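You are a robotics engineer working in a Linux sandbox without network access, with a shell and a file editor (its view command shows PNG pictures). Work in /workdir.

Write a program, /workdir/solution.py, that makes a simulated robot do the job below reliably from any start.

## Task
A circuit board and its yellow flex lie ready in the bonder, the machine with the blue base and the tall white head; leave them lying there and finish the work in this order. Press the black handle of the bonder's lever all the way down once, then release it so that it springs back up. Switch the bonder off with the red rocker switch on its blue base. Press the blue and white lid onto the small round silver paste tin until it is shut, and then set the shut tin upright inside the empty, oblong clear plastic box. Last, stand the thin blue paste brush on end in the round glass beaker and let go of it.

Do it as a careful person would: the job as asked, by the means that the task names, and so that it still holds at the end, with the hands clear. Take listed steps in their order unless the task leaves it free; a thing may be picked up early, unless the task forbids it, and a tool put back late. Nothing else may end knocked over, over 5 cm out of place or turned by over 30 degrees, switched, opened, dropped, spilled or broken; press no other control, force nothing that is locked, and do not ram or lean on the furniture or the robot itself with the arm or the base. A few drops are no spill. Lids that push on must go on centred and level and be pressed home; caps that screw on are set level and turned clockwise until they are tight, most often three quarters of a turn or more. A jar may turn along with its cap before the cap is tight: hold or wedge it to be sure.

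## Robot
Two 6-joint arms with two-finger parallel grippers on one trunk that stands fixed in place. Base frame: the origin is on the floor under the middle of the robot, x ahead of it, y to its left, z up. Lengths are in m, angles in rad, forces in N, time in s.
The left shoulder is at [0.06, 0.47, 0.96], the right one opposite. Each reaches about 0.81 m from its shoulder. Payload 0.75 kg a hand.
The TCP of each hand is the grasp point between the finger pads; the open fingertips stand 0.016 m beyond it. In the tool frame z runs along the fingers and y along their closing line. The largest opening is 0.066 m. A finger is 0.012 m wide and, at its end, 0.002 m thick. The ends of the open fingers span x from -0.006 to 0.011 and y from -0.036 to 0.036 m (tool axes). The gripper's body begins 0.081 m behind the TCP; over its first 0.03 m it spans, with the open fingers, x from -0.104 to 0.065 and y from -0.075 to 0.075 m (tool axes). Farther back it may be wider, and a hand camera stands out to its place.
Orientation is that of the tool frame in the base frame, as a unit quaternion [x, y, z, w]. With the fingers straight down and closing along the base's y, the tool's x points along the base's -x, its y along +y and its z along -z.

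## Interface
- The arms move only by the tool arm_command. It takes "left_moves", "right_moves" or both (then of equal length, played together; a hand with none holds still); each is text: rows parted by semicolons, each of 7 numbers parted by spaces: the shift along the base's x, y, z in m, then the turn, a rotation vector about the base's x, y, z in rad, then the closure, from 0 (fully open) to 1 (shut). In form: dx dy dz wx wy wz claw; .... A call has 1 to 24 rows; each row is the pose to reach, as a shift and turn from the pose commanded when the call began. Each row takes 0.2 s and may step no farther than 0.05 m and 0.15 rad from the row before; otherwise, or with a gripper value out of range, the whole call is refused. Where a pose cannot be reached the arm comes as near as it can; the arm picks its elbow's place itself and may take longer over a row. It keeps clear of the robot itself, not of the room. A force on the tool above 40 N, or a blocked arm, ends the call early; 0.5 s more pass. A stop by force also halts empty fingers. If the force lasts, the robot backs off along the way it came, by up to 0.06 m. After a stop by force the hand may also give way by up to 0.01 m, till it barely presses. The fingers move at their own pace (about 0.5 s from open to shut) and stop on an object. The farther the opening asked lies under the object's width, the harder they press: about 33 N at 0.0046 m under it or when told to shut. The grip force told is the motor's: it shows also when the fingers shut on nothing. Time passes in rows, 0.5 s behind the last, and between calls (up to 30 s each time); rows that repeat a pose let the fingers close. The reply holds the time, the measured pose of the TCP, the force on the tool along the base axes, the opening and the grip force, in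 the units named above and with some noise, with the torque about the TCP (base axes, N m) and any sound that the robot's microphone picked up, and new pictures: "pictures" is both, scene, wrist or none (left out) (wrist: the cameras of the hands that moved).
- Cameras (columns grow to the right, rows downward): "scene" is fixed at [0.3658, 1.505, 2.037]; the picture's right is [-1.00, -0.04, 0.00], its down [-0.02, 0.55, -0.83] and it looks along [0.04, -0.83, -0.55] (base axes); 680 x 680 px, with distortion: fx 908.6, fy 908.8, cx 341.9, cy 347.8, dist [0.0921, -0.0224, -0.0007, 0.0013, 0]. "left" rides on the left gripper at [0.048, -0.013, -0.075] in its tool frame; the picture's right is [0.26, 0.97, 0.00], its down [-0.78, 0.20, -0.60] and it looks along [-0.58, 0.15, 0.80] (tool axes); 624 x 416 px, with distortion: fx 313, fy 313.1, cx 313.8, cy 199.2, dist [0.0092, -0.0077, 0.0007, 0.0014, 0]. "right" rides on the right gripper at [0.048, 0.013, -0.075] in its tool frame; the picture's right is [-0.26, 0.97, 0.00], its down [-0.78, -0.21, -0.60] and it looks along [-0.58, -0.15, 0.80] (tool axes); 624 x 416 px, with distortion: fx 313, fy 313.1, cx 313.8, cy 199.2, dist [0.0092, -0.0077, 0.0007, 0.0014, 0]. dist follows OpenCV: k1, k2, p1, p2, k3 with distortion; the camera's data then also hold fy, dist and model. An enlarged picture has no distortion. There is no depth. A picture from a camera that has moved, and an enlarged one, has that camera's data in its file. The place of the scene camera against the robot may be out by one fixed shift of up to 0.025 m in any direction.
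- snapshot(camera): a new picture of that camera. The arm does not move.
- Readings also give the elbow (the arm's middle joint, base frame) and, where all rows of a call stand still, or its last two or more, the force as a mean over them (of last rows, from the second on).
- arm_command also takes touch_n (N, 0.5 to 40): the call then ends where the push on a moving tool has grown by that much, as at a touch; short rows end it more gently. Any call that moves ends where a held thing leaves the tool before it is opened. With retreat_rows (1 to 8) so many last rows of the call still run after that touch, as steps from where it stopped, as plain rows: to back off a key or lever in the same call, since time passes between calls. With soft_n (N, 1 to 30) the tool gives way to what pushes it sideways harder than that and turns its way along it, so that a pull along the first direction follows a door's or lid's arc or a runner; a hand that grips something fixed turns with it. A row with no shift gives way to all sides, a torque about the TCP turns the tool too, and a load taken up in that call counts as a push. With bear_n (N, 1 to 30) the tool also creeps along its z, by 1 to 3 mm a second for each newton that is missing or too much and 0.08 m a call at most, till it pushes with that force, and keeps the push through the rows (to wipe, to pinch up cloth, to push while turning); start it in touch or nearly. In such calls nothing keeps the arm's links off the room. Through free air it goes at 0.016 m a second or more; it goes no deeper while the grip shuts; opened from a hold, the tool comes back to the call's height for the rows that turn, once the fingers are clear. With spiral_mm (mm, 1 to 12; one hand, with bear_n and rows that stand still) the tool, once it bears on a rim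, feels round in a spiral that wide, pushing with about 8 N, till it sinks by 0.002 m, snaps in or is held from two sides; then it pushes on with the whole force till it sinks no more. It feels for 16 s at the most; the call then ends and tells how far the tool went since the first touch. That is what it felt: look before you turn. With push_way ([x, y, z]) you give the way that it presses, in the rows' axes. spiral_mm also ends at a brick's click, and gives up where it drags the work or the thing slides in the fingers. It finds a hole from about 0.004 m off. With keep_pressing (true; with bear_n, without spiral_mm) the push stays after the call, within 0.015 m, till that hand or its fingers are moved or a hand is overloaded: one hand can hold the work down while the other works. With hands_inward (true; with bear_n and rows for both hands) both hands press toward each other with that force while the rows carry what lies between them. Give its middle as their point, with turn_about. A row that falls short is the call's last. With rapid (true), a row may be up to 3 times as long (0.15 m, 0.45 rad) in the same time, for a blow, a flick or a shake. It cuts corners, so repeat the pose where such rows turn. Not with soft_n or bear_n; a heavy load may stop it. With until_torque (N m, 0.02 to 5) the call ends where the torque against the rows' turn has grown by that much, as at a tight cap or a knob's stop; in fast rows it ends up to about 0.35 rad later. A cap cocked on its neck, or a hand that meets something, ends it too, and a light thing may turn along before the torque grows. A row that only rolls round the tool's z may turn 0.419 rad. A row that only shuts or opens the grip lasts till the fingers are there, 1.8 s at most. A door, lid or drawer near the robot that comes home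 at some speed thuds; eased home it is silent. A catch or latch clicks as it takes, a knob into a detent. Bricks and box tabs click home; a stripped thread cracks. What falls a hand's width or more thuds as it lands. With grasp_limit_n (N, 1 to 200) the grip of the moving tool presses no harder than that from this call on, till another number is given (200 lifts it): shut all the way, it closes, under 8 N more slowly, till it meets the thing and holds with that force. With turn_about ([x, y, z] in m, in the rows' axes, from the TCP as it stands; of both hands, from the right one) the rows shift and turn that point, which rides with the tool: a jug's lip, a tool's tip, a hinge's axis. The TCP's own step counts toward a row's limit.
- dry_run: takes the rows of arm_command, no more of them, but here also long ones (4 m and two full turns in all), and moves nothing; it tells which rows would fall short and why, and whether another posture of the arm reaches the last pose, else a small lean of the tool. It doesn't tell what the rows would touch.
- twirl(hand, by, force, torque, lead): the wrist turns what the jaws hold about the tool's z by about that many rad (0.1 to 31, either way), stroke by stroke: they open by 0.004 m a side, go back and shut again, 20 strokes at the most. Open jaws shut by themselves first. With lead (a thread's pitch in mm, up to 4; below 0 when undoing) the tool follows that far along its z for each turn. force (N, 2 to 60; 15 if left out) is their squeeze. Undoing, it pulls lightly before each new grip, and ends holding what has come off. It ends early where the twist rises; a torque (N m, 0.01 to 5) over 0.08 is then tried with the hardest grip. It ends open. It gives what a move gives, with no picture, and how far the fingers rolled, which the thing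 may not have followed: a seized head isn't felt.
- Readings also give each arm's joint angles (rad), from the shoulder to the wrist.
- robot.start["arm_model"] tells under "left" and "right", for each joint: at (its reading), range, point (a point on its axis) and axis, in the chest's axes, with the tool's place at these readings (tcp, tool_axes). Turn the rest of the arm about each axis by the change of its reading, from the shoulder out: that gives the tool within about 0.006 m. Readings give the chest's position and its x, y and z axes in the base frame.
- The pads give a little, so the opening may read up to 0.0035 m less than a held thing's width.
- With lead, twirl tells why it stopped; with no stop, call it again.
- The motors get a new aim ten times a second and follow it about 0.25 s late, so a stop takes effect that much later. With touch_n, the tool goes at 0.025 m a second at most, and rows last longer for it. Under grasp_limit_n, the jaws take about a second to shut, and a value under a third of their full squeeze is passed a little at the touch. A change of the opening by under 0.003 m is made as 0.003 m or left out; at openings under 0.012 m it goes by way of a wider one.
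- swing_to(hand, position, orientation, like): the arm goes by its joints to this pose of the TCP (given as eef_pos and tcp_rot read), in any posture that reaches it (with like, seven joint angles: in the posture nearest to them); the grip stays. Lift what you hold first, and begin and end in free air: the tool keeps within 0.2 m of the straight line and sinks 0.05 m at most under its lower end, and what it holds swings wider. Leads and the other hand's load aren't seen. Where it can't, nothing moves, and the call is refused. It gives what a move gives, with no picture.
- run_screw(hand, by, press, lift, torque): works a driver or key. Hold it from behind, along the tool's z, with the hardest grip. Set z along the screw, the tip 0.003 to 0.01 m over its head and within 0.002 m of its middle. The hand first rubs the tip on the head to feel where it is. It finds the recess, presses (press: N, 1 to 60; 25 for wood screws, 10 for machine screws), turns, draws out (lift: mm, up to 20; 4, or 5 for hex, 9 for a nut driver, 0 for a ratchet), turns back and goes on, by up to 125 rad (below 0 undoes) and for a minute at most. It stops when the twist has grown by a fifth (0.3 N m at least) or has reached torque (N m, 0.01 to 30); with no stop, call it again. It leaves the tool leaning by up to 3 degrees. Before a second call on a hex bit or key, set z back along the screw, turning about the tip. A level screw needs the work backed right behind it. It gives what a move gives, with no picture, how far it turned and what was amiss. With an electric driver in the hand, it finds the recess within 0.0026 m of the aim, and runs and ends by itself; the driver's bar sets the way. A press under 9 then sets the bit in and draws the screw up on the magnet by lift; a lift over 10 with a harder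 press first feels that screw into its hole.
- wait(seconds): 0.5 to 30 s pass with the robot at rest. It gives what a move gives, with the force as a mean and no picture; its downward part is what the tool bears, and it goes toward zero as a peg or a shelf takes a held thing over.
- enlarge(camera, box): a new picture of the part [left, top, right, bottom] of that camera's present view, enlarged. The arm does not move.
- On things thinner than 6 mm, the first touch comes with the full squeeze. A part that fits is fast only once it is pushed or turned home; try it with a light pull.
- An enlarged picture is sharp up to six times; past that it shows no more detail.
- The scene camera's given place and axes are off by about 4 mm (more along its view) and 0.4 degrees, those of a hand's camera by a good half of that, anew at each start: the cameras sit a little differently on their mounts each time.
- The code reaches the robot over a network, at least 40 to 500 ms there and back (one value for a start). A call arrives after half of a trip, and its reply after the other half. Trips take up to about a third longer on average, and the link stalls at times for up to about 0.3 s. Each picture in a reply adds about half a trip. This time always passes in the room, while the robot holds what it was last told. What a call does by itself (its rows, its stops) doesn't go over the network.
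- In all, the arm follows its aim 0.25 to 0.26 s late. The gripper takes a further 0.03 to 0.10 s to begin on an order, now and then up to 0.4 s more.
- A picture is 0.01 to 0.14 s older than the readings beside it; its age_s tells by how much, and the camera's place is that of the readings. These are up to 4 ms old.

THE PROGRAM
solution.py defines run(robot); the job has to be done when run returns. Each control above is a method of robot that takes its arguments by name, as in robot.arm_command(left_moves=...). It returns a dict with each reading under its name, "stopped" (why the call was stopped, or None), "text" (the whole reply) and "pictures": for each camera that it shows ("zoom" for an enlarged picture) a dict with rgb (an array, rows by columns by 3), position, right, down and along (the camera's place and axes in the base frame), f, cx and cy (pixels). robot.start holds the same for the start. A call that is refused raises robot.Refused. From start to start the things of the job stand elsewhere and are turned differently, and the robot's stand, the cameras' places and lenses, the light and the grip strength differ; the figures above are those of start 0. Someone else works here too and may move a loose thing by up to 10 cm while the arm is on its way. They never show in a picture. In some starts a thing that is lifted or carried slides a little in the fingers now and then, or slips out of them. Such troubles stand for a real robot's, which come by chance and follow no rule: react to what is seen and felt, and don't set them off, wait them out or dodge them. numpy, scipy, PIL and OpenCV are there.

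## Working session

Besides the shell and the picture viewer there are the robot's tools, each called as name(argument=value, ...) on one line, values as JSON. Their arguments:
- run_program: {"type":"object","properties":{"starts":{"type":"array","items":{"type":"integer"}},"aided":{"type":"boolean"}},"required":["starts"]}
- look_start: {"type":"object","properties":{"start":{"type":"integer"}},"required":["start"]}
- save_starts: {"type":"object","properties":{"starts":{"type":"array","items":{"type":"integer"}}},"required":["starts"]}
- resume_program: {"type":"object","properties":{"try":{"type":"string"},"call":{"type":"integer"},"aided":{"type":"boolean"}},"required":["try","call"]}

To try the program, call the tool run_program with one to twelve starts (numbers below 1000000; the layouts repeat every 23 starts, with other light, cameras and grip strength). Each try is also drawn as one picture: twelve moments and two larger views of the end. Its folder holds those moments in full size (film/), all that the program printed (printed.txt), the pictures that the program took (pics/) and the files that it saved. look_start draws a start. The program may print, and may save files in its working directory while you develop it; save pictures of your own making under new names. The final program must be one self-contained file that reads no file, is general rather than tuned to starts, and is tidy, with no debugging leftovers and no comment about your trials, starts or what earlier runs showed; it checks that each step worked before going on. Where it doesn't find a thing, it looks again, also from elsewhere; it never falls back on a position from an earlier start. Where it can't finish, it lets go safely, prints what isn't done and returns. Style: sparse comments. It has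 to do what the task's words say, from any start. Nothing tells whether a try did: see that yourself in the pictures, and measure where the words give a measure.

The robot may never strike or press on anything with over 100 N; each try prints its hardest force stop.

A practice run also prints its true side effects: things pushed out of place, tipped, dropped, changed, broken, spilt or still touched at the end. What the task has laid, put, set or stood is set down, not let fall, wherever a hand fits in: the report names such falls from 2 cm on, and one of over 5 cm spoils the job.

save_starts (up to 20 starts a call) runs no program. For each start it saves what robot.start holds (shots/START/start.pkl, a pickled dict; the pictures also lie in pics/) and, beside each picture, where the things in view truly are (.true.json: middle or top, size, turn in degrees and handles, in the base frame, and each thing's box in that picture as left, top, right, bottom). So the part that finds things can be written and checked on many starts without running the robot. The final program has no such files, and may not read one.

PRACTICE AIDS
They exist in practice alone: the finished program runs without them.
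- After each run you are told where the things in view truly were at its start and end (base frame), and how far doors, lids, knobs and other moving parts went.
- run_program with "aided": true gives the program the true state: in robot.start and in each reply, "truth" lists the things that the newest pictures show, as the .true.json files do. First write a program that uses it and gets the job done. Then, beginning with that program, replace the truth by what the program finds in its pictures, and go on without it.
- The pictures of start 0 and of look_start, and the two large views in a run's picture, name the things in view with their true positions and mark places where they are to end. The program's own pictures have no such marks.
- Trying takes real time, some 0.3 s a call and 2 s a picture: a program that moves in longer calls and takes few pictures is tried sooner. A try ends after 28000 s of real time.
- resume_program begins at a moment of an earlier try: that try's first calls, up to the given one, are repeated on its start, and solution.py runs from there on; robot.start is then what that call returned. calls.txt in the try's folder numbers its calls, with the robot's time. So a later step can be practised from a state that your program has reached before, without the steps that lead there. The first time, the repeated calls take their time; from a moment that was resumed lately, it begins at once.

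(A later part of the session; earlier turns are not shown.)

```bash
cd /workdir && cat parts/40_find.py parts/50_room.py
```

```text
# ---------------------------------------------------------------- finding things

CELL, BORDER = 0.002, 50
FIELD = np.array([[-0.29, -1.02], [-0.02, 0.1]])


def feature(view, name):
    """An image in which the thing's face, rim or handle is bright."""
    if name in LABELLED:
        return view.chroma(1, 2, 0.7)
    if name == "brush":
        return view.chroma(2, 1, 0.7)
    if name == "tin":
        return view.chroma(0, 1)
    return np.log(blur(view.rgb[..., 0], 0.7) + 8) if name == "box" else -np.log(blur(view.rgb[..., 1], 0.6) + 8)


def votes(plan, seen, outlines, gap, contrast, ridge):
    """For each of the outlines and each cell of a plan, how much of it shows there as a ridge or a step."""
    def shifted(image, offset):
        return cv2.warpAffine(image, np.c_[np.eye(2), -offset[1::-1] / CELL], image.shape[::-1])

    responses = []
    for outward in circle(gap, 24)[:12 if ridge else 24]:
        inner, outer = shifted(plan, -outward), shifted(plan, outward)
        rise = plan - np.maximum(inner, outer) if ridge else inner - outer
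        response = np.clip(rise / contrast - 0.2, 0, 1) * shifted(seen, outward) * shifted(seen, -outward)
        responses.append((cv2.dilate(response, np.ones((3, 3))) * 3 + response) / 4 if ridge else response)
    rows, columns = np.array(plan.shape) - 2 * BORDER
    totals = np.zeros((len(outlines), rows, columns), np.float32)
    for total, outline in zip(totals, outlines):
        ways = tangents_of(outline)
        bins = np.round(np.arctan2(-ways[:, 0], ways[:, 1]) * 12 / np.pi).astype(int) % len(responses)
        for (i, j), k in zip(np.round(outline[:, :2] / CELL).astype(int) + BORDER, bins):
            total += responses[k][i:i + rows, j:j + columns]
    return totals / len(outlines[0])


def candidates(view, name, room):
    """The likeliest (place, yaw) of a loose thing on the free strip of the bench."""
    xs, ys = (low + (np.arange(2 * (round((high - low) / CELL) + 2 * BORDER)) / 2 - BORDER - 0.25) * CELL
              for low, high in FIELD.T)
    level = [HEIGHT[name] - SWITCH_HEIGHT]
    pixels = view.pixels(room.on_bonder(np.stack(np.meshgrid(xs, ys, level, indexing="ij"), axis=-1)[:, :, 0]))
    yaws = np.arange(48) * np.pi / 48 if name in ("box", "brush") else np.zeros(1)

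    def from_above(image):
        return cv2.resize(sample(image, pixels), None, fx=0.5, fy=0.5, interpolation=cv2.INTER_AREA)

    def tally(kind):
        outline = OUTLINE[kind][::2] * (0.72 if kind == "brush" else 1)
        gap, contrast, ridge = {"lid": (0.0025, 0.3, False), "tin": (0.004, 0.2, False), "box": (0.0055, 0.06, True),
                                "beaker": (0.0035, 0.12, True), "brush": (0.011, 0.25, True)}[kind]
        return votes(from_above(feature(view, kind)), from_above(view.free),
                     [outline @ rot(Z * yaw).T for yaw in yaws], gap, contrast, ridge)

    scores = tally("lid" if name in LABELLED else name)
    best = scores.max(axis=0)
    if name == "tin":
        best -= np.maximum(cv2.dilate(tally("lid")[0], np.ones((7, 7))) - 0.25, 0) * 2
    found = []
    for _ in range(3):
        i, j = np.unravel_index(blur(best, 0.8).argmax(), best.shape)
        if best[i, j] < 0.3:
            break
        place = room.on_bonder(np.r_[FIELD[0] + CELL * np.array([i, j]), -SWITCH_HEIGHT])
        yaw = room.yaw + yaws[scores[:, i, j].argmax()]
        if name == "brush":
            found += [(place + heading(way) * (BRUSH_END - BRUSH_FERRULE) / 2, way) for way in (yaw, yaw - np.pi)]
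        else:
            found.append((place, yaw))
        cv2.circle(best, (int(j), int(i)), 20 if name in ("box", "brush") else 10, -1, -1)
    return found


def ridge_response(width):
    def response(profiles, step):
        smooth = ndimage.gaussian_filter1d(profiles, max(0.3 * width, 0.7) / step, axis=1)
        k = int(np.clip(1.2 * width / step, 2, 28))
        padded = np.pad(smooth, ((0, 0), (k, k)), mode="edge")
        return smooth - np.maximum(padded[:, :-2 * k], padded[:, 2 * k:])
    return response


def white_to_blue(profiles, step):
    return np.minimum(falling_edge(profiles[..., 0], step), 4 * falling_edge(profiles[..., 1], step))


def fit_rim(view, name, place, frame, lean=1e-4, slack=0.006):
    """Fit a thing's rim or label near a guess. Gives its foot, its axes and the share in view, or None."""
    points, tangents = OUTLINE[name], tangents_of(OUTLINE[name])
    centre = place + HEIGHT[name] * frame[:, 2]

    def outline(x, size=1.0):
        turn = (rot(x[3:]) @ frame).T
        return centre + x[:3] + size * points @ turn, tangents @ turn

    scale = view.scale(centre)
    image, least, response, width = feature(view, name), 0.05, falling_edge, 0.0
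    if name in LABELLED:
        red = blur(view.rgb[..., 0], 0.7)
        white = max(np.percentile(sample(red, view.pixels(outline(np.zeros(6), 0.7)[0])), 70), 20)
        image, least, response = np.dstack([red / white, image]), 0.06, white_to_blue
    elif name != "tin":
        width = (0.004 if name == "box" else 0.0018) * scale
        least, response = 0.02 if name == "box" else 0.06, ridge_response(width)
    reaches = [max(reach * scale, floor) + 1.2 * width for reach, floor in ((slack, 5), (0.0027, 4), (0.0007, 3))]
    spread = np.array([0.01, 0.01, 0.01, lean, lean, 0.1 if name == "box" else 1e-4])
    x, confirmed, visible = fit_outline(view, image, outline, np.zeros(6), spread, reaches, least, response)
    if confirmed < max(0.3, visible * (0.6 if name == "beaker" else 0.7)):
        return None
    if name == "tin":
        inside, outside = (sample(view.chroma(2, 1), view.pixels(outline(x, size)[0])) for size in (0.9, 1.1))
        if np.median(outside - inside) > 0.25:
            return None
    frame = rot(x[3:]) @ frame
    return centre + x[:3] - HEIGHT[name] * frame[:, 2], frame, visible


def fit_brush(view, middle, axis, normal, turn=0.12):
    """Fit the brush in a plane near a guess. Gives its middle, its axis and the share in view, or None."""
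    along, across = np.arange(-75, 76) * 0.002, np.arange(-45, 46) * 0.001
    handle, bristles = (along > -BRUSH_END) & (along < BRUSH_FERRULE), np.abs(along - BRUSH_BRISTLES - 0.012) < 0.011
    colours = np.dstack([view.chroma(2, 1, 0.7) / 0.2, view.chroma(0, 2, 0.7) / 0.5])
    fits = []
    for angle in np.arange(-turn, turn, 0.015):
        way = rot(normal * angle) @ axis
        points = middle + along[:, None, None] * way + across[:, None] * np.cross(normal, way)
        pixels = view.pixels(points)
        strip, seen = sample(colours, pixels), sample(view.free, pixels)
        ridge = np.clip(strip - np.maximum(np.roll(strip, 12, 1), np.roll(strip, -12, 1)), 0, 1) * seen[..., None]
        evidence = ridge + ndimage.gaussian_filter1d(ridge, 3, axis=1) - 0.6 * seen[..., None]
        score = sum(ndimage.correlate1d(evidence[..., k], part * 1.0, axis=0, mode="constant")
                    for k, part in enumerate((handle, bristles))) - (along[:, None] / 0.012) ** 2
        i, j = np.unravel_index(score.argmax(), score.shape)
        fits.append((score[i, j], points[i, j], way, np.roll(ridge[:, j], 75 - i, 0) > 0.4, np.roll(seen[:, j], 75 - i)))
    _, middle, axis, shown, seen = max(fits, key=lambda fit: fit[0])
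    if shown[handle, 0].mean() < max(0.2, 0.65 * seen[handle].mean()):
        return None
    return middle, axis, min(seen[handle].mean(), 0.5 + shown[bristles, 1].mean())


def measure(view, name, place, yaw, in_view=0.3):
    """The place and yaw of a thing that rests near the guess, or None."""
    if view.shows(outline_of(name, place, yaw)).mean() < 0.8 * in_view:
        return None
    if name == "brush":
        fit = fit_brush(view, place + BRUSH_RADIUS * Z, heading(yaw), Z)
        return (fit[0] - BRUSH_RADIUS * Z, bearing(fit[1])) if fit and fit[2] > in_view else None
    fit = fit_rim(view, name, place, rot(Z * yaw))
    return (fit[0], bearing(fit[1][:, 0])) if fit and fit[2] > in_view and abs(fit[0][2] - place[2]) < 0.02 else None


def fit_handle(view, centre, yaw):
    """The middle of the lever's handle if it is near the guess, or None."""
    ring = circle(HANDLE_RADIUS, 24) @ rot(X * np.pi / 2)
    ends = np.vstack([ring + HANDLE_HALF * Y, ring - HANDLE_HALF * Y]) @ rot(Z * yaw).T
    hull = cv2.convexHull(view.pixels(centre + ends).astype(np.float32), clockwise=True, returnPoints=False)
    points = evenly(ends[hull[:, 0]], 90)
    reaches = np.maximum(np.array([0.014, 0.005, 0.002]) * view.scale(centre), 3)
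    x, confirmed, _ = fit_outline(view, -np.log(blur(view.rgb.mean(axis=2), 1) + 12),
                                  lambda y: (y + points, tangents_of(points)), centre, np.full(3, 0.006), reaches, 0.08)
    return x if confirmed > 0.6 else None


def switch_spots(view):
    """Pixels of whole red patches that are set in blue, the clearest first."""
    red, blue = view.chroma(0, 1), view.chroma(2, 0) - 2 * np.maximum(0.22 - view.chroma(2, 1), 0)
    mask = ((red > 0.5) & (view.chroma(1, 2) < 0.35) & (view.rgb[..., 0] > 30)).astype(np.uint8)
    _, _, stats, centres = cv2.connectedComponentsWithStats(cv2.morphologyEx(mask, cv2.MORPH_CLOSE, np.ones((5, 5))))
    spots = []
    for area, centre in zip(stats[1:, 4], centres[1:]):
        around = centre + circle(1.25 * np.sqrt(area) + 2, 24)[:, :2]
        share = np.mean(sample(blue, around) > 0.5)
        if area >= 20 and share > 0.5 and sample(view.free, around).min() > 0.5:
            spots.append((share, centre))
    return [centre for _, centre in sorted(spots, key=lambda spot: -spot[0])]


def switch_marks(view, switch):
    """The places of the O and the I on the rocker, as if they lay level with its middle, or None."""
    steps = np.arange(-110, 111) * 0.0002
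    grid = switch + steps[:, None, None] * X + steps[:, None] * Y
    redness = sample(view.chroma(0, 1), view.pixels(grid))
    red = (redness > max(0.3, 0.5 * np.percentile(redness, 96))).astype(np.uint8)
    count, labels, stats, _ = cv2.connectedComponentsWithStats(red)
    if count < 2:
        return None
    rocker = np.zeros_like(red)
    cv2.fillConvexPoly(rocker, cv2.convexHull(cv2.findNonZero(np.uint8(labels == 1 + stats[1:, 4].argmax()))), 1)
    labels, count = ndimage.label(ndimage.binary_fill_holes(cv2.erode(rocker, np.ones((5, 5))) > red))
    marks = sorted((labels == k for k in range(1, count + 1)), key=lambda mark: -mark.sum())[:2]
    places = [grid[mark].mean(axis=0) for mark in marks]
    return places if count > 1 and 0.007 < norm(places[0] - places[1]) < 0.022 else None


def bonder_yaw(views, switch):
    """The turn of the line where the blue base stands on the green bench."""
    yaws = np.radians(np.arange(-60, 60, 0.25))
    grid = np.stack(np.meshgrid(BASE_FRONT + np.arange(-15, 21) * 0.002, np.linspace(-0.41, 0.03, 45),
                                [-SWITCH_HEIGHT], indexing="ij"), axis=-1)[:, :, 0]
    points, scores = switch + np.array([grid @ rot(Z * yaw).T for yaw in yaws]), 0
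    for view in views:
        pixels = view.pixels(points)
        green = np.clip(np.minimum(0.25 - view.chroma(2, 1), view.chroma(1, 0) - 0.15) / 0.1, 0, 1)
        bench, seen = sample(green, pixels), sample(view.free, pixels)
        scores = scores + ((bench[:, :-3] - bench[:, 3:]) * seen[:, :-3] * seen[:, 3:]).sum(axis=2)
    return yaws[blur(scores, 1).max(axis=1).argmax()]


def locate_switch(views, within):
    """The point where most of the views agree on seeing the switch, or None."""
    sights = [(view.position, view.rays(spot)) for view in views for spot in switch_spots(view)[:2]]
    origins, rays = np.reshape(sights, (-1, 2, 3)).transpose(1, 0, 2)
    across = np.eye(3) - rays[:, :, None] * rays[:, None]

    def meet(chosen):
        return np.linalg.solve(across[chosen].sum(axis=0), np.einsum("nij,nj->i", across[chosen], origins[chosen]))

    groups = [norm(np.einsum("nij,nj->ni", across, meet([i, j]) - origins)) < within
              for i, j in itertools.combinations(range(len(rays)), 2)
              if norm(np.cross(rays[i], rays[j])) > 0.2 and norm(origins[i] - origins[j]) > 0.03]
    best = max(groups, key=np.sum, default=np.zeros(0))
    return meet(best) if best.sum() > 1 else None


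# ---------------------------------------------------------------- free space

class Room:
    """What is known of the bench, and moves that keep clear of it."""

    def __init__(self, hands):
        self.hands = hands
        self.switch, self.yaw = None, 0.0
        self.things = {}
        self.standing = False
        self.loose = ["lid", "tin", "box", "brush", "beaker"]

    @property
    def height(self):
        return self.switch[2] - SWITCH_HEIGHT

    def on_bonder(self, point):
        return self.switch + np.asarray(point) @ rot(Z * self.yaw).T

    def chart(self, views):
        """Put each loose thing where most of the views confirm it."""
        for name in self.loose:
            sightings = [measure(view, name, *guess, 0.7) for view in views for guess in candidates(view, name, self)[:2]]
            sightings = [sighting for sighting in sightings if sighting]
            support = [sum(found is not None and norm(found[0] - place) < 0.015
                           for found in (measure(view, name, place, yaw) for view in views)) for place, yaw in sightings]
            if max(support, default=0) > 1:
                self.things[name] = sightings[np.argmax(support)]

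    def survey(self, view, sought=None):
        """Note where the view shows the loose things now, and tell which it shows."""
        seen = []
        for name in [name for name in self.loose if name in self.things or name == sought]:
            known = self.things.get(name)
            found = known and measure(view, name, *known, 0.5)
            for place, yaw in () if found else candidates(view, name, self):
                if not known or norm(place - known[0]) < 0.15:
                    found = found or measure(view, name, place, yaw, 0.7)
            if found:
                self.things[name] = found
                seen.append(name)
        return seen

    def obstacles(self, hand, without=()):
        def fixed(low, high):
            return block(self.on_bonder(np.add(low, high) / 2), self.yaw, np.subtract(high, low) / 2)

        knob = HANDLE + Y * (PIVOT - HANDLE)
        shapes = {
            "base": [fixed((BASE_FRONT, -0.43, -0.06), (0.25, 0.05, 0.0))],
            "handle": [rod(self.on_bonder(HANDLE - 0.04 * Y), self.on_bonder(knob), HANDLE_RADIUS + 0.002)],
            "machines": [rod(self.on_bonder(knob), self.on_bonder(PIVOT), 0.008),
                         fixed((0.035, -0.43, -0.06), (0.25, 0.05, 0.015)),
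                         fixed((0.038, -0.25, 0.18), (0.25, -0.13, 0.305)),
                         fixed((0.065, -0.27, 0.0), (0.25, -0.14, 0.26)),
                         fixed((0.0, -0.9, -0.06), (0.25, -0.43, -0.005)),
                         fixed((-0.025, -1.3, -0.06), (0.25, -0.9, 0.03)),
                         fixed((0.12, -0.9, -0.06), (0.25, -0.43, 0.16)),
                         fixed((0.01, 0.1, -0.06), (0.25, 0.32, 0.36)),
                         fixed((0.1, -1.4, 0.42), (0.4, 0.4, 0.7))],
            "stand": [block(hand.told.shoulder * [0, 0, 1] - 0.25 * Z, 0, np.array([0.2, 0.65, 0.125]))]}
        for name, (place, yaw) in self.things.items():
            if name == "brush" and self.standing:
                shapes[name] = [post(place, 0.04, 2 * BRUSH_END)]
            elif name == "brush":
                shapes[name] = [rod(*outline_of(name, place, yaw)[[0, -1]], BRUSH_RADIUS)]
            elif name == "box":
                shapes[name] = [tub(place, yaw, BOX_HALF, BOX_CORNER, 0.004, BOX_HEIGHT)]
            elif name == "beaker":
                shapes[name] = [tub(place, yaw, BEAKER_RADIUS, BEAKER_RADIUS, 0.005, BEAKER_HEIGHT)]
            else:
                shapes[name] = [post(place, LID_RADIUS, HEIGHT[name])]
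        for other in self.hands:
            shapes["stand"].append(post(other.arm.shoulder, 0.06, 0.03))
            if other is not hand:
                p, axes, elbow, wrist = other.arm.pose(other.q)
                shapes["other arm"] = [rod(other.arm.shoulder, elbow, 0.06), rod(elbow, wrist, 0.06), rod(wrist, p, 0.07),
                                       rod(wrist, p + axes @ [-0.1, 0, -0.11], 0.05)]
        return [shape for name, group in shapes.items() if name not in without for shape in group]

    def clearance(self, hand, q, shapes, opening=OPEN, working=False):
        """Least gap between the arm and the shapes. At work the fingertips and the load may be on the bench."""
        p, axes, elbow, wrist = hand.arm.pose(q)
        balls = np.vstack([hand_balls(opening, hand.told_lens[1]), NO_LOAD if working else hand.load])
        points = np.vstack([np.linspace(elbow, wrist, 8), p + balls[:, :3] @ axes.T])
        radii = np.r_[np.full(8, 0.045), balls[:, 3]]
        over_bench = points[:, 2] - radii - self.height
        fingers = np.r_[np.zeros(8, bool), balls[:, 2] > -0.03]
        bracket = np.r_[np.zeros(8, bool), balls[:, 0] < -0.06] & ~fingers
        gaps = [(over_bench[~fingers] if working else over_bench).min(),
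                2 * (rod(elbow, wrist, 0.022)(points[bracket]) - radii[bracket]).min(),
                (rod(hand.arm.shoulder, elbow, 0.04)(points[8:]) - radii[8:]).min()]
        return min(gaps + [(shape(points) - radii).min() for shape in shapes])

    def posture(self, hand, p, axes):
        """Joint angles for a pose that stay off the limits, the full stretch and the straight wrist."""
        q = hand.arm.solve(p, axes)
        if q is None or q[4] < 0.3 or q[2] < ELBOW_OFFSET + 0.42:
            return None
        angles = q - hand.offsets
        return q if min((angles - hand.arm.low).min(), (hand.arm.high - angles).min()) > 0.12 else None

    def route(self, hand, goal, without=()):
        shapes, start = self.obstacles(hand, without), hand.q
        opening = round(hand.opening, 2)

        def gap(q):
            return self.clearance(hand, q, shapes, opening)

        ends = [(hand.arm.pose(q)[0], gap(q) - 0.003) for q in (start, goal)]

        def clear(a, b):
            for q in np.linspace(a, b, int(np.abs((b - a) * [3, 3, 2, 1, 1, 1]).max() / 0.1) + 2):
                p = hand.arm.pose(q)[0]
                if gap(q) < min(0.03, *(least + 0.1 * norm(p - end) for end, least in ends)):
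                    return False
            return True

        def escapes(q):
            p, axes = hand.arm.pose(q)[:2]
            found = [self.posture(hand, p + up * Z - back * heading(q[0]), axes)
                     for up, back in ((0.05, 0.02), (0.1, 0.04), (0.03, 0.09), (0.1, 0.12), (0.17, 0.1))]
            found += [np.r_[q[0], -0.3, 1.75, wrist] for wrist in (q[3:], (0, 1.5, q[5]), (0, 1.5, 0))]
            return [q] + [via for via in found if via is not None and clear(q, via)]

        if clear(start, goal):
            return [start, goal]
        ways = [[start, a, b, goal] for a, b in itertools.product(escapes(start), escapes(goal))]
        for way in sorted(ways, key=lambda w: norm(np.diff(w, axis=0)).sum()):
            if clear(way[1], way[2]):
                return way
        raise Trouble(f"the {hand.side} arm finds no clear way")

    def travel(self, hand, goal, without=()):
        way, path = self.route(hand, goal, without), []
        for a, b in zip(way, way[1:]):
            poses = [hand.arm.pose(q) for q in np.linspace(a, b, 9)]
            rows = max(max(norm(t[0] - s[0]) / 0.032, norm(rotvec(t[1] @ s[1].T)) / 0.125)
                       for s, t in zip(poses, poses[1:]))
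            path += list(np.linspace(a, b, int(max(8 * rows, np.abs(b - a).max() / 0.15)) + 2)[1:]) + [b]
        hand.follow(path)

    def rate(self, hand, poses, shapes, opening=OPEN):
        """How well the arm can work at all of the poses; below 0 it can't."""
        worst = np.inf
        for p, axes in poses:
            q = self.posture(hand, p, axes)
            gap = -1 if q is None else self.clearance(hand, q, shapes, opening, working=True)
            if gap < 0.003:
                return -1
            worst = min(worst, min(gap / 0.025, 1) + min(q[2] - ELBOW_OFFSET, 0.8) + 0.4 * min(q[4], 0.7)
                        + 0.05 * (6 - abs(q[3]) - abs(q[5])))
        return worst

    def viewpoint(self, hand, points, distance, leans=(0.0, 0.25, 0.5), toward=None, above=0.0):
        """A posture near the present one from which the hand's camera sees the points from about that far."""
        sight, shapes, middle = hand.sight(), self.obstacles(hand), points.mean(axis=0)
        spots = np.array(list(itertools.product((0.2, 0.35, 0.5, 0.65, 0.8), (0.1, 0.2, 0.3, 0.5, 0.7)))) * sight.size
        offsets = np.vstack([sight.position + sight.rays(spots) * distance * k for k in (1, 1.25, 1.6)])
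        radial, options = bearing(middle - hand.arm.shoulder), []
        toward = hand.q if toward is None else toward
        for axes in [hand.arm.pose(toward)[1]] + [attitude(radial + turn, lean) for lean in leans
                                                  for turn in np.arange(-4, 5) * 0.4]:
            places = middle - offsets @ axes.T
            shares = sight.shows((points - places[:, None]) @ axes).mean(axis=1)
            for p, offset, share in zip(places, offsets, shares):
                q = self.posture(hand, p, axes) if share > max(0.4, shares.max() - 0.25) else None
                if q is not None and p[2] > self.height + above:
                    options.append((3 * (1 - share) + 0.5 * norm(offset - sight.position) / distance
                                    + 0.3 * norm((q - toward) * [2, 2, 1, 1, 1, 1]), q))
        for _, q in sorted(options, key=lambda option: option[0]):
            if self.clearance(hand, q, shapes, round(hand.opening, 2)) > min(0.035, distance / 8):
                return q
        raise Trouble(f"the {hand.side} camera finds no place to look from")
```

```bash
cd /workdir && cat parts/60_robot.py
```

```text
# ---------------------------------------------------------------- looking about, picking up, setting down

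# Shift, yaw and lean of the left hand's calibration poses, from its start; the right's are mirrored.
TOUR = [(0.0, -0.1, -0.08, 0.0, 0.0), (0.02, 0.0, -0.12, 0.1, 0.2), (-0.05, -0.07, -0.02, -0.5, 0.1),
        (0.02, 0.06, -0.05, 0.0, -0.1), (0.02, -0.12, -0.1, 0.5, 0.0), (0.01, -0.2, -0.11, -0.2, 0.1),
        (0.02, -0.3, -0.12, -0.1, 0.0), (0.03, -0.38, -0.12, -0.4, 0.25)]
LEANS, YAWS = np.arange(6) * 0.15, np.arange(-15, 16) * 0.2
PINCH_AT = {"lid": 0.0005 * Z, "tin": 0.004 * Z, "shut tin": 0.005 * Z, "brush": 0.022 * X}
WIDTH = {"lid": 2 * LID_RADIUS, "tin": 0.05, "shut tin": 2 * LID_RADIUS, "brush": 2 * BRUSH_RADIUS}
HOVER, OVER_ALL = 0.035, BEAKER_HEIGHT + 0.035


def pinches(name):
    """Tool poses in a thing's frame that pinch it with the ends of the fingers."""
    for lean in LEANS:
        tip = PAD * (1 + min(lean / 0.45, 1)) + FINGERTIP * Z
        for yaw in (0.0, np.pi) if name == "brush" else (0.0,):
            yield PINCH_AT[name] - attitude(yaw, lean) @ tip, attitude(yaw, lean)


def gape(name):
    return min(round(WIDTH[name] + 0.025, 2), OPEN)


def tool_pose(hold, place, frame):
    return place + frame @ hold[0], frame @ hold[1]


def descents(place, yaws=YAWS, height=HOVER):
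    """Ways, as poses of a thing from first to last, on which it comes straight down to a place."""
    return [[(place + height * Z, rot(Z * yaw)), (place, rot(Z * yaw))] for yaw in yaws]


def lying(name, place, yaw):
    return descents(place, [yaw] if name == "brush" else YAWS)


class Worker:
    """The robot's skills at this bench."""

    def __init__(self, robot):
        self.robot = robot
        self.left, self.right = self.hands = Hand(robot, "left"), Hand(robot, "right")
        self.room = Room(self.hands)
        self.scene_shift = np.zeros(3)

    def other(self, hand):
        return self.right if hand is self.left else self.left

    def scene(self):
        picture = self.robot.snapshot(camera="scene")["pictures"]["scene"]
        return View(picture, picture["position"] + self.scene_shift, camera_axes(picture))

    def park(self, hand):
        if np.abs(hand.angles - hand.home).max() > 0.1:
            self.room.travel(hand, hand.home + hand.offsets)

    def go(self, hand, q):
        if q is None:
            raise Trouble(f"a pose is out of the {hand.side} arm's reach")
        self.park(self.other(hand))
        self.room.travel(hand, q)

    def calibrate(self, hand):
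        """Calibrate an arm on a short tour, and give the views that it had."""
        pictures, mirror = [self.robot.start["pictures"][hand.side]], 1 if hand is self.left else -1
        home = hand.told.pose(hand.home)[0]
        for x, y, z, yaw, lean in TOUR:
            hand.line(home + [x, y * mirror, z], attitude(yaw * mirror, lean), 0.03)
            pictures.append(hand.snapshot())
        hand.calibrate_lens(pictures)
        hand.calibrate_joints(pictures)
        return [hand.view(picture) for picture in pictures]

    def get_bearings(self):
        room, scene = self.room, self.scene()
        views = self.calibrate(self.right)
        self.right.line(*self.right.arm.pose(self.right.home + self.right.offsets)[:2], 0.03)
        views += self.calibrate(self.left)
        room.switch = locate_switch(views, 0.006)
        if room.switch is None:
            raise Trouble("the bonder's switch is not to be seen")
        room.yaw = bonder_yaw(views[len(TOUR) + 1:], room.switch)
        for spot in switch_spots(scene)[:1]:
            self.scene_shift = np.clip(room.switch - scene.on_plane(spot, room.switch), -0.05, 0.05)
        room.chart(views)
        for name in room.loose:
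            if name not in room.things:
                self.find(name)

    def guesses(self, name):
        room = self.room
        if name in room.things:
            yield room.things[name]
            room.things.pop(name, None)
        yield from candidates(self.scene(), name, room)[::2 if name == "brush" else 1]
        for y in np.arange(0, FIELD[0, 1], -0.15):
            yield room.on_bonder([-0.14, y, -SWITCH_HEIGHT]), room.yaw

    def find(self, name):
        """Go and see where a loose thing is now; a new place has to be seen twice."""
        room = self.room
        for place, yaw in self.guesses(name):
            for distance in (0.24, 0.2):
                hand = min(self.hands, key=lambda h: norm(place - h.arm.shoulder) + 0.3 * norm(place - h.p))
                try:
                    self.go(hand, room.viewpoint(hand, outline_of(name, place, yaw), distance, above=OVER_ALL))
                    if name in room.survey(hand.look(), name):
                        guess, (place, yaw) = place, self.inspect(hand, name)
                        if norm(place - guess) < 0.02:
                            return place, yaw
                except Trouble:
                    continue
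            room.things.pop(name, None)
        raise Trouble(f"the {name} is not to be found")

    def inspect(self, hand, name):
        """Measure a thing closely where it is believed to be."""
        place, yaw = self.room.things[name]
        found = measure(hand.look(outline_of(name, place, yaw)), name, place, yaw)
        if found is None:
            raise Trouble(f"the {name} is not where it was")
        self.room.things[name] = found
        return found

    def best_way(self, hand, name, hold, ways):
        """The rating of the best of the ways for a thing in that hold, and that way."""
        tin = self.room.things.get("tin")
        on_tin = tin is not None and norm((tin[0] - ways[0][-1][0])[:2]) < LID_RADIUS
        shapes = self.room.obstacles(hand, [name, "other arm"] + ["tin"] * int(on_tin))

        def rating(way):
            poses = [tool_pose(hold, *pose) for pose in way]
            p, axes = poses[-1]
            return self.room.rate(hand, poses[::-1] + [(p - 0.04 * axes[:, 2], axes)], shapes, gape(name))

        return max(((rating(way), way) for way in ways), key=lambda rated: rated[0])

    def workable(self, name, ways, among=None):
        """The (rating, hand, hold, way) with which a hand can go one of the ways, the best first."""
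        if among is None:
            among = [(np.inf, hand, hold, None) for hand in self.hands for hold in pinches(name)]
        options = []
        for before, hand, hold, _ in among:
            rating, way = self.best_way(hand, name, hold, ways)
            if rating > 0:
                options.append((min(before, rating - 1.5 * hold[1][2, 2]), hand, hold, way))
        return sorted(options, key=lambda option: -option[0])

    def fetch(self, name, goal):
        """Pick a thing up in a hold that suits the goal, if need be after laying it somewhere handier."""
        for _ in range(3):
            start = lying(name, *self.find(name))
            finishers = self.workable(name, goal())
            for _, hand, hold, way in self.workable(name, start, finishers)[:1]:
                self.pick(hand, name, hold, way)
                return hand
            self.shift(name, lambda ways: self.workable(name, ways, finishers))
        raise Trouble(f"the {name} cannot be held as its goal needs")

    def free_places(self, name, near):
        """Ways down to free places on the bench, the nearest first."""
        room, body = self.room, body_of(name)
        shapes = room.obstacles(self.left, (name, "other arm", "stand"))
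        places = room.on_bonder(list(itertools.product((-0.18, -0.14, -0.1), np.arange(-0.85, 0, 0.04), [-SWITCH_HEIGHT])))
        for place in sorted(places, key=lambda spot: norm(spot - near)):
            for yaw in room.yaw + np.array([-2.1, -1.6, -1.1, 1.1, 1.6, 2.1] if name == "brush" else [0]):
                points = place + body[:, :3] @ rot(Z * yaw).T
                if min((shape(points) - body[:, 3]).min() for shape in shapes) > 0.02:
                    yield lying(name, place, yaw)

    def shift(self, name, suits):
        place, yaw = self.room.things[name]
        takers = self.workable(name, lying(name, place, yaw))
        for ways in self.free_places(name, place) if takers else ():
            for _, hand, hold, way in self.workable(name, ways, takers)[:1] if len(suits(ways)) > 1 else ():
                self.pick(hand, name, hold, self.best_way(hand, name, hold, lying(name, place, yaw))[1])
                self.carry(hand, way)
                self.set_down(hand, way[-1])
                return
        raise Trouble(f"the {name} is out of reach")

    def pick(self, hand, name, hold, way):
        room, (place, frame) = self.room, way[-1]
        p, axes = tool_pose(hold, place, frame)
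        hand.grip(gape(name))
        self.go(hand, room.posture(hand, p - 0.04 * axes[:, 2], axes))
        if name not in room.survey(hand.look()):
            self.inspect(hand, name)
        shapes = room.obstacles(hand, (name, "tin"))
        if norm(room.things[name][0] - place) > 0.025 or room.clearance(hand, hand.solve(p, axes), shapes, gape(name), True) < -0.003:
            raise Trouble("something has been moved")
        for back, within in ((0.022, 0.002), (0.003, 0.0015)):
            place, yaw = self.inspect(hand, name)
            frame = rot(Z * yaw) if name == "brush" else frame
            p, axes = tool_pose(hold, place, frame)
            hand.settle(p + back * Z, axes, within)
        if name == "brush":
            hand.line(p - 0.007 * Z, axes, free=False)
            room.things[name] = place + Z * (hand.p - p), yaw
        else:
            p = tool_pose(hold, self.inspect(hand, name)[0], frame)[0]
            hand.line(p - 0.001 * Z, axes, free=False)
        place = self.inspect(hand, name)[0]
        hand.grip(0.0)
        place = place + hand.axes[:, 1] * ((hand.p - place) @ hand.axes[:, 1])
        hand.held, hand.hold = name, ((hand.p - place) @ frame, frame.T @ hand.axes)
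        del room.things[name]
        self.check_hold(hand)
        hand.line(hand.p + 0.03 * Z, axes)
        self.check_hold(hand)

    def check_hold(self, hand):
        name = hand.held
        if not WIDTH[name] - 0.006 < hand.opening < WIDTH[name] + 0.004:
            self.forget_load(hand)
            raise Trouble(f"the {name} is not in the fingers")

    def forget_load(self, hand):
        place, frame = hand.held_pose
        self.room.things[hand.held] = np.r_[place[:2], self.room.height], bearing(frame[:, 0])
        hand.held = None

    def remeasure(self, hand):
        """See how a round thing lies in the fingers now."""
        place, frame = hand.held_pose
        view = hand.look(place + (1.3 * OUTLINE[hand.held] + HEIGHT[hand.held] * Z) @ frame.T, at_load=True)
        fit = fit_rim(view, hand.held, place, frame, lean=0.15)
        if fit is None:
            raise Trouble(f"the {hand.held} has shifted in the fingers")
        hand.hold = (hand.p - fit[0]) @ fit[1], fit[1].T @ hand.axes

    def way_to(self, hand, goal):
        rating, way = self.best_way(hand, hand.held, hand.hold, goal())
        if rating < 0:
            raise Trouble(f"the {hand.held} cannot be brought to its place in this hold")
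        return way

    def bring(self, hand, name, goal, distance):
        """Carry the load to just over its place on or in the named thing, with a look at that on the way."""
        room = self.room
        for attempt in range(4):
            place, yaw = room.things[name]
            over = hand.solve(*tool_pose(hand.hold, *self.way_to(hand, goal)[0]), False)
            leans = () if name == "tin" and attempt < 2 else (0.0, 0.25, 0.5)
            try:
                room.travel(hand, room.viewpoint(hand, outline_of(name, place, yaw), distance, leans,
                                                 None if name == "beaker" else over))
            except Trouble:
                continue
            self.check_hold(hand)
            if name not in room.survey(hand.look()):
                room.travel(hand, room.viewpoint(hand, place + circle(0.1), 0.22))
                self.check_hold(hand)
                room.survey(hand.look())
            elif norm(self.inspect(hand, name)[0] - place) < 0.02:
                way = self.way_to(hand, goal)
                self.carry(hand, way)
                return way
        raise Trouble(f"the {name} is not where it was")

    def carry(self, hand, way):
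        self.room.travel(hand, hand.solve(*tool_pose(hand.hold, *way[0]), False))
        self.check_hold(hand)

    def set_down(self, hand, pose, back=0.04):
        hand.settle(*tool_pose(hand.hold, pose[0] + 0.008 * Z, pose[1]), 0.002)
        self.check_hold(hand)
        hand.line(*tool_pose(hand.hold, pose[0] - 0.005 * Z, pose[1]), 0.005, free=False)
        self.let_go(hand, back)

    def let_go(self, hand, back=0.04):
        name, p, axes = hand.held, hand.p, hand.axes
        hand.follow([hand.q], free=False)
        self.forget_load(hand)
        hand.grip(gape(name))
        hand.line(p - back * axes[:, 2], axes)
```

```bash
cd /workdir && cat parts/70_job.py; cat dev/rec.py dev/trace.py dev/see.py dev/build.sh dev/ed.py
```

```text
# ---------------------------------------------------------------- the job

BRUSH_LEAN = 0.4


class Job(Worker):
    def __init__(self, robot):
        super().__init__(robot)
        self.lever_pressed = False
        self.marks_when_on = None

    def nearest(self, point):
        return min(self.hands, key=lambda hand: norm(point - hand.arm.shoulder))

    def see_handle(self, hand, toward):
        room, rest = self.room, self.room.on_bonder(HANDLE)
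        points = room.on_bonder(HANDLE + list(itertools.product([0], (-0.06, 0, 0.06), (-0.02, 0.02))))
        for distance in (0.18, 0.24, 0.14):
            self.go(hand, room.viewpoint(hand, points, distance, (0.6, 0.9, 1.2), toward))
            handle = fit_handle(hand.look(), rest, room.yaw)
            if handle is not None:
                return handle
        raise Trouble("the lever's handle is not seen in its raised place")

    def work_lever(self):
        room = self.room
        handle, sideways = room.on_bonder(HANDLE), heading(room.yaw + np.pi / 2)
        hand, lever = self.nearest(handle), handle - room.on_bonder(PIVOT)
        shapes, underside = room.obstacles(hand, ("handle", "other arm")), np.array([0.016, 0, -0.018])

        def pose(angle, axes):
            """The shut fingers lie across the top of the handle."""
            top = handle - lever + rot(-sideways * angle) @ lever + HANDLE_RADIUS * Z
            return top - 0.01 * sideways - axes @ underside, axes

        def posture(angle):
            return hand.solve(*pose(angle, axes), False)

        axes = max((attitude(room.yaw + turn, np.pi / 2 - 0.2) for turn in np.arange(-6, 5) * 0.1),
                   key=lambda a: room.rate(hand, [pose(t, a) for t in np.linspace(-0.15, LEVER_TRAVEL, 9)], shapes, 0.0))
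        top = pose(0, axes)[0]
        before = hand.solve(top + 0.02 * Z - 0.07 * axes[:, 2], axes, False)
        hand.grip(0.0)
        if not self.lever_pressed:
            handle = self.see_handle(hand, before)
            self.go(hand, before)
            hand.settle(pose(0, axes)[0] + 0.012 * Z, axes, 0.003)
            try:
                hand.follow([posture(angle) for angle in np.arange(0, 0.85, 0.04)], free=False)
                ramp = zip(np.linspace(0.85, LEVER_TRAVEL, 20), np.linspace(1, 10, 20))
                hand.push([(posture(angle), force) for angle, force in ramp], underside)
                for force in (14, 18, 22, 26):
                    height = hand.p[2]
                    hand.push([(posture(LEVER_TRAVEL), force)] * 3, underside)
                    if force > 14 and abs(hand.p[2] - height) < 0.001 and height < pose(LEVER_TRAVEL, axes)[0][2] + 0.01:
                        self.lever_pressed = True
                        break
                hand.push([(posture(LEVER_TRAVEL), force) for force in (12, 8, 4, 0)], underside)
            finally:
                hand.follow([posture(angle) for angle in np.arange(LEVER_TRAVEL, -0.12, -0.04)
                             if angle < 0 or pose(angle, axes)[0][2] > hand.p[2]] + [before], free=False)
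        if not self.lever_pressed:
            raise Trouble("the lever did not come to its stop")
        self.see_handle(hand, before)

    def switch_off(self):
        room, hand = self.room, self.nearest(self.room.switch)
        face, tip = room.switch + 0.003 * Z, PAD + FINGERTIP * Z
        shapes = room.obstacles(hand, ("base", "other arm"))
        axes = max((attitude(room.yaw + turn, lean) for turn in (0, -0.3, 0.3) for lean in (0.15, 0.3, 0.45)),
                   key=lambda a: room.rate(hand, [(face - a @ (tip + back * Z), a) for back in (0, 0.04)], shapes) - 3 * a[2, 2])
        over = face - axes @ (tip + 0.04 * Z)

        def read_marks():
            for back in (0, 0.02, 0.04):
                hand.settle(over - back * axes[:, 2], axes, 0.003)
                hand.grip(OPEN)
                marks = switch_marks(hand.look(face + circle(0.025)), face)
                if marks:
                    return marks[0], marks[1] - marks[0]
            raise Trouble("the marks on the switch are not to be seen")

        self.go(hand, room.posture(hand, over, axes))
        off, toward_on = read_marks()
        self.marks_when_on = self.marks_when_on or norm(toward_on)
        for inward in (0.001, -0.002, 0.004):
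            p = off + inward * unit(toward_on) - axes @ tip
            hand.grip(0.0)
            hand.settle(p + 0.012 * Z, axes, 0.0015)
            hand.heard = ""
            hand.line(p - 0.004 * Z, axes, 0.004, free=False)
            hand.push([(hand.q, force) for force in (2, 4, 6, 8, 8, 8, 4, 0)], tip)
            hand.line(p + 0.015 * Z, axes, free=False)
            off, toward_on = read_marks()
            if "click" in hand.heard or norm(toward_on) > 1.1 * self.marks_when_on:
                return
        raise Trouble("the switch did not go over")

    def shut_tin(self):
        room = self.room
        self.find("tin")
        hand = self.fetch("lid", self.onto_tin)
        for _ in range(3):
            self.remeasure(hand)
            seat, frame = self.bring(hand, "tin", self.onto_tin, 0.13)[-1]
            self.line_up(hand, seat + 0.012 * Z, frame, 0.0008)
            if self.press_home(hand, seat, frame):
                self.let_go(hand)
                del room.things["lid"]
                room.things["shut tin"] = room.things.pop("tin")
                room.loose = ["shut tin", "box", "brush", "beaker"]
                return
            hand.line(hand.p + 0.03 * Z, hand.axes, free=False)
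            self.check_hold(hand)
        raise Trouble("the lid does not go home")

    def line_up(self, hand, place, frame, within):
        for _ in range(4):
            self.check_hold(hand)
            self.remeasure(hand)
            if norm((hand.held_pose[0] - place) * [1, 1, 0.3]) < within:
                return
            hand.settle(*tool_pose(hand.hold, place, frame), 0.8 * within)

    def press_home(self, hand, seat, frame):
        hand.heard = ""
        hand.line(*tool_pose(hand.hold, seat, frame), 0.004, free=False)
        q, middle = hand.q, (LID_HEIGHT * Z - hand.hold[0]) @ hand.hold[1]
        for force in (5, 10, 15, 20, 25):
            snapped = "snap" in hand.heard
            if not hand.push([(q, force - 2.5), (q, force), (q, force)], middle) or snapped:
                break
        hand.push([(q, share * force) for share in (0.5, 0.25, 0.1)], middle)
        self.check_hold(hand)
        self.remeasure(hand)
        place, axes = hand.held_pose
        slack = 0.004 if "snap" in hand.heard else 0.0015
        return abs(place[2] - seat[2]) < slack and norm(axes[:2, 2]) < slack / LID_RADIUS

    def tin_in_box(self):
        (box, yaw), (tin, _) = self.room.things["box"], self.room.things["shut tin"]
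        return np.all(np.abs((tin - box) @ rot(Z * yaw)) < np.r_[BOX_HALF - 0.015, 0.02])

    def box_tin(self):
        self.find("box")
        self.find("shut tin")
        if self.tin_in_box():
            return
        hand = self.fetch("shut tin", self.into_box)
        self.remeasure(hand)
        self.bring(hand, "box", self.into_box, 0.17)
        self.inspect(hand, "box")
        over, floor = self.way_to(hand, self.into_box)
        self.line_up(hand, *over, 0.002)
        self.set_down(hand, floor, 0.085)
        self.inspect(hand, "shut tin")
        self.inspect(hand, "box")
        if not self.tin_in_box():
            raise Trouble("the tin is not in the box")

    def see_brush(self, watcher, middle, frame):
        """The pose of the raised brush in its plane, with a new look at the beaker as well."""
        room = self.room
        points = np.vstack([outline_of("beaker", *room.things["beaker"]), middle + OUTLINE["brush"] @ frame.T])
        for distance in (0.33, 0.4, 0.28):
            if watcher.sight().shows((points - watcher.p) @ watcher.axes).mean() < 0.95 or distance != 0.33 or norm(watcher.p - middle) > 0.45:
                room.travel(watcher, room.viewpoint(watcher, points, distance, (0.3, 0.5, 0.7, 0.9), above=OVER_ALL))
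            seen = room.survey(watcher.look())
            view = watcher.look(points)
            beaker = measure(view, "beaker", *room.things["beaker"])
            fit = fit_brush(view, middle + BRUSH_RADIUS * frame[:, 2], frame[:, 0], frame[:, 1], 0.5)
            if fit and (beaker or "beaker" in seen):
                room.things["beaker"] = beaker or room.things["beaker"]
                frame = turn_onto(frame[:, 0], fit[1]) @ frame
                return fit[0] - BRUSH_RADIUS * frame[:, 2], frame
        raise Trouble("the brush and the beaker are not seen together")

    def brush_in_beaker(self, middle, frame):
        foot = self.room.things["beaker"][0]
        at_rim = middle + frame[:, 0] * (foot[2] + BEAKER_HEIGHT - middle[2]) / frame[2, 0]
        return norm((at_rim - foot)[:2]) < BEAKER_RADIUS + 0.015 and middle[2] - BRUSH_END * frame[2, 0] < foot[2] + 0.02

    def stand_brush(self):
        self.find("beaker")
        hand = self.fetch("brush", self.into_beaker)
        watcher = self.other(hand)

        def watch():
            self.check_hold(hand)
            place, frame = self.see_brush(watcher, *hand.held_pose)
            hand.hold = (hand.p - place) @ frame, frame.T @ hand.axes

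        self.bring(hand, "beaker", self.into_beaker, 0.18)
        for _ in range(3):
            watch()
            over, bottom = self.way_to(hand, self.into_beaker)
            if norm(hand.held_pose[0] - over[0]) > 0.03:
                self.carry(hand, [over])
                continue
            hand.settle(*tool_pose(hand.hold, *over), 0.003)
            hand.line(*tool_pose(hand.hold, *bottom), 0.008, free=False)
            watch()
            if self.brush_in_beaker(*hand.held_pose):
                pose = hand.held_pose
                self.let_go(hand, 0.06)
                if self.brush_in_beaker(*self.see_brush(watcher, *pose)):
                    self.room.standing = True
                    return
                raise Trouble("the brush did not stay in the beaker")
            hand.line(*tool_pose(hand.hold, *over))
        raise Trouble("the brush does not go into the beaker")

    def onto_tin(self):
        return descents(self.room.things["tin"][0] + (SHUT_HEIGHT - LID_HEIGHT) * Z, height=0.025)

    def into_box(self):
        place, yaw = self.room.things["box"]
        yaws = [yaw + side * np.pi / 2 + turn for side in (-1, 1) for turn in (-0.2, 0, 0.2)]
        return descents(place + BOX_FLOOR * Z, yaws, BOX_HEIGHT + 0.015)

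    def into_beaker(self):
        """The brush goes in bristles up, and ends all but leaning on the rim."""
        place, ways = self.room.things["beaker"][0], []
        back = BEAKER_RADIUS - 0.011 - (BEAKER_HEIGHT - BEAKER_FLOOR) * np.tan(BRUSH_LEAN)
        for yaw in np.copysign(np.arange(0.6, 2.1, 0.2), -place[1]):
            frame = rot(Z * yaw) @ rot(Y * (BRUSH_LEAN - np.pi / 2))
            ends = (place + (BEAKER_HEIGHT + 0.025) * Z - 0.005 * heading(yaw),
                    place + BEAKER_FLOOR * Z + back * heading(yaw))
            ways.append([(end + frame @ [BRUSH_END, 0, -BRUSH_RADIUS], frame) for end in ends])
        return ways

    def recover(self):
        """Set down what is held, and lift the hands off the bench."""
        for hand in self.hands:
            if hand.held:
                self.put_aside(hand)
            if hand.p[2] < self.room.height + 0.04:
                hand.grip(min(hand.opening + 0.02, OPEN))
                hand.line(hand.p - 0.04 * hand.axes[:, 2], hand.axes, free=False)

    def put_aside(self, hand):
        if hand.held_pose[0][2] < self.room.height + 0.025:
            hand.line(hand.p + 0.03 * Z, hand.axes, free=False)
        self.check_hold(hand)
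        for ways in self.free_places(hand.held, hand.p):
            rating, way = self.best_way(hand, hand.held, hand.hold, ways)
            if rating > 0:
                self.carry(hand, way)
                self.set_down(hand, way[-1])
                return
        raise Trouble(f"there is no place to set the {hand.held} down")


def attempt(robot, action, times, between=None):
    for _ in range(times):
        try:
            action()
            return True
        except (Trouble, robot.Refused) as trouble:
            print(f"Trouble: {trouble}")
            if between:
                attempt(robot, between, 3)
    return False


def run(robot):
    job = Job(robot)
    steps = [("find the things", job.get_bearings), ("press and release the lever", job.work_lever),
             ("switch the bonder off", job.switch_off), ("shut the tin", job.shut_tin),
             ("set the tin in the box", job.box_tin), ("stand the brush in the beaker", job.stand_brush)]
    while steps and attempt(robot, steps[0][1], 5, job.recover):
        steps.pop(0)
    for hand in job.hands if job.room.switch is not None else ():
        attempt(robot, functools.partial(job.park, hand), 2)
    print("Not done: " + "; ".join(label for label, _ in steps) if steps else "All steps are done.")


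class Recorder:
    def __init__(self, robot):
        import pickle
        self.robot, self.start, self.Refused, self.n = robot, robot.start, robot.Refused, 0
        self.f = open('log.pkl', 'wb')
        self.dump('start', {}, robot.start)

    def dump(self, name, kw, r):
        import pickle
        r = {k: v for k, v in r.items() if k != 'pictures'} | {'pictures': {c: {k: v for k, v in p.items() if k != 'rgb'} for c, p in r['pictures'].items()}}
        pickle.dump((self.n, name, kw, r), self.f); self.f.flush()

    def note(self, **kw):
        self.dump('note', kw, {'pictures': {}})

    def __getattr__(self, name):
        def call(**kw):
            self.n += 1
            r = getattr(self.robot, name)(**kw)
            self.dump(name, kw, r)
            return r
        return call


def _trace():
    import time
    out = open('trace.txt', 'w'); depth = [0]
    np.set_printoptions(precision=1, suppress=True, linewidth=200)
    def fmt(v):
        if isinstance(v, Hand): return v.side
        if isinstance(v, np.ndarray): return str(v * 1000) if v.shape == (3,) else ('q' + ','.join('%.2f' % x for x in v) if v.shape == (6,) else 'x' + str(v[:, 0] * 100) + 'z' + str(v[:, 2] * 100) if v.shape == (3, 3) else '.')
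        if isinstance(v, (tuple, list)): return '(' + ' '.join(map(fmt, v[:5])) + ')'
        if isinstance(v, (float, np.floating)): return '%.3f' % v
        if isinstance(v, (str, bool, int, np.bool_)) or v is None: return str(v)
        return '.'
    def wrap_(cls, name):
        f = getattr(cls, name)
        def g(self, *a, **k):
            print(' ' * depth[0] + f'[{_rec[0].n}] {name}', *map(fmt, a), file=out, flush=True); depth[0] += 1
            try:
                r = f(self, *a, **k)
                h = a[0] if a and isinstance(a[0], Hand) and a[0].held else None
                if r is not None or h: print(' ' * depth[0] + f'-> {fmt(r)}', *(('held', fmt(h.held_pose), 'hold', fmt(h.hold[0]), h.opening, h.heard) if h else ()), file=out, flush=True)
                return r
            except Exception as e:
                print(' ' * depth[0] + f'!! [{_rec[0].n}] {e!r}', file=out, flush=True); raise
            finally: depth[0] -= 1
        setattr(cls, name, g)
    quiet = ('other', 'nearest', 'best_way', 'workable', 'guesses', 'free_places', 'onto_tin', 'into_box', 'into_beaker', 'check_hold', 'park', 'go', 'scene', 'way_to')
    for cls in (Worker, Job):
        for name, f in list(vars(cls).items()):
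            if callable(f) and name[0] != '_' and name not in quiet: wrap_(cls, name)
    wrap_(Room, 'survey'); wrap_(Room, 'travel')
    look = Hand.look
    def look2(self, *a, **k):
        v = look(self, *a, **k); _rec[0].note(view=self.side, position=v.position, axes=v.axes, free=np.packbits(v.free > 0), things=dict(_rec[1].room.things), switch=_rec[1].room.switch,
            yaw=_rec[1].room.yaw, hands=[{k: x for k, x in vars(h).items() if k not in ('robot', 'told', 'arm')} | {'shoulder': h.arm.shoulder} for h in _rec[1].hands]); return v
    Hand.look = look2
    init = Job.__init__
    def init2(self, robot): init(self, robot); _rec.append(self)
    Job.__init__ = init2


_rec, _run = [], run


def run(robot):
    _rec.append(Recorder(robot)); _trace(); _run(_rec[0])
import glob,time
exec(''.join(open(f).read() for f in sorted(glob.glob('parts/[0-9]*.py'))))
from util import *
def rundir(d): return d if '/' in d else sorted(glob.glob('runs/*_start'+d))[-1]
def views(d):
    L=log(rundir(d));out={};last=None
    for n,name,kw,r in L:
        if r['pictures']: last=r
        if name=='note' and 'view' in kw: out[n]=(last,kw)
    return out
def mk(e):
    last,kw=e;v=View(pic(last),kw['position'],kw['axes']);v.free=np.unpackbits(kw['free'])[:v.free.size].reshape(v.free.shape).astype(np.float32);return v
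def state(d,e):
    kw=e[1];w=Job(Replay(rundir(d)));w.room.switch,w.room.yaw,w.room.things=kw['switch'],kw['yaw'],dict(kw['things'])
    for h,s in zip(w.hands,kw['hands']): vars(h).update(s);h.arm.shoulder=s['shoulder']
    return w
def draw(im,v,P,col):
    for p in np.clip(v.pixels(P),-999,9999): cv2.circle(im,(int(p[0]*16),int(p[1]*16)),20,col,-1,cv2.LINE_AA,4)
def show(d,ns,cols=3,w=500):
    V=views(d);ims=[]
    for n in ns:
        if n not in V: continue
        v=mk(V[n]);im=v.rgb[...,::-1].astype(np.uint8).copy()
        cv2.drawContours(im,cv2.findContours((v.free<.5).astype(np.uint8),cv2.RETR_LIST,cv2.CHAIN_APPROX_NONE)[0],-1,(0,160,160),1)
        for k,(p,y) in V[n][1]['things'].items(): draw(im,v,outline_of(k,p,y)[::3],(0,0,255))
        cv2.putText(im,str(n),(5,22),0,.8,(0,255,0),2);ims.append(im)
    return ims
if __name__=='__main__':
    ims=[]
    for a in sys.argv[1:]:
        d,r=a.split(':');ims+=show(d,[n for x in r.split(',') for n in range(int(x.split('-')[0]),int(x.split('-')[-1])+1)])
    mont(ims,4 if len(ims)>6 else 3,w=400 if len(ims)>6 else 500)
cd /workdir; cat parts/[0-9]*.py dev/rec.py "$@" > solution.py; python3 -c "import solution"
def sub(p,*pairs):
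    p='/workdir/parts/'+p if '/' not in p else p
    s=open(p).read()
    for a,b in pairs:
        if isinstance(a,tuple):
            i=s.index(a[0]);j=s.index(a[1],i) if a[1] else len(s);s=s[:i]+b+s[j:]
        else:
            assert a in s,a
            s=s.replace(a,b)
    open(p,'w').write(s)
```

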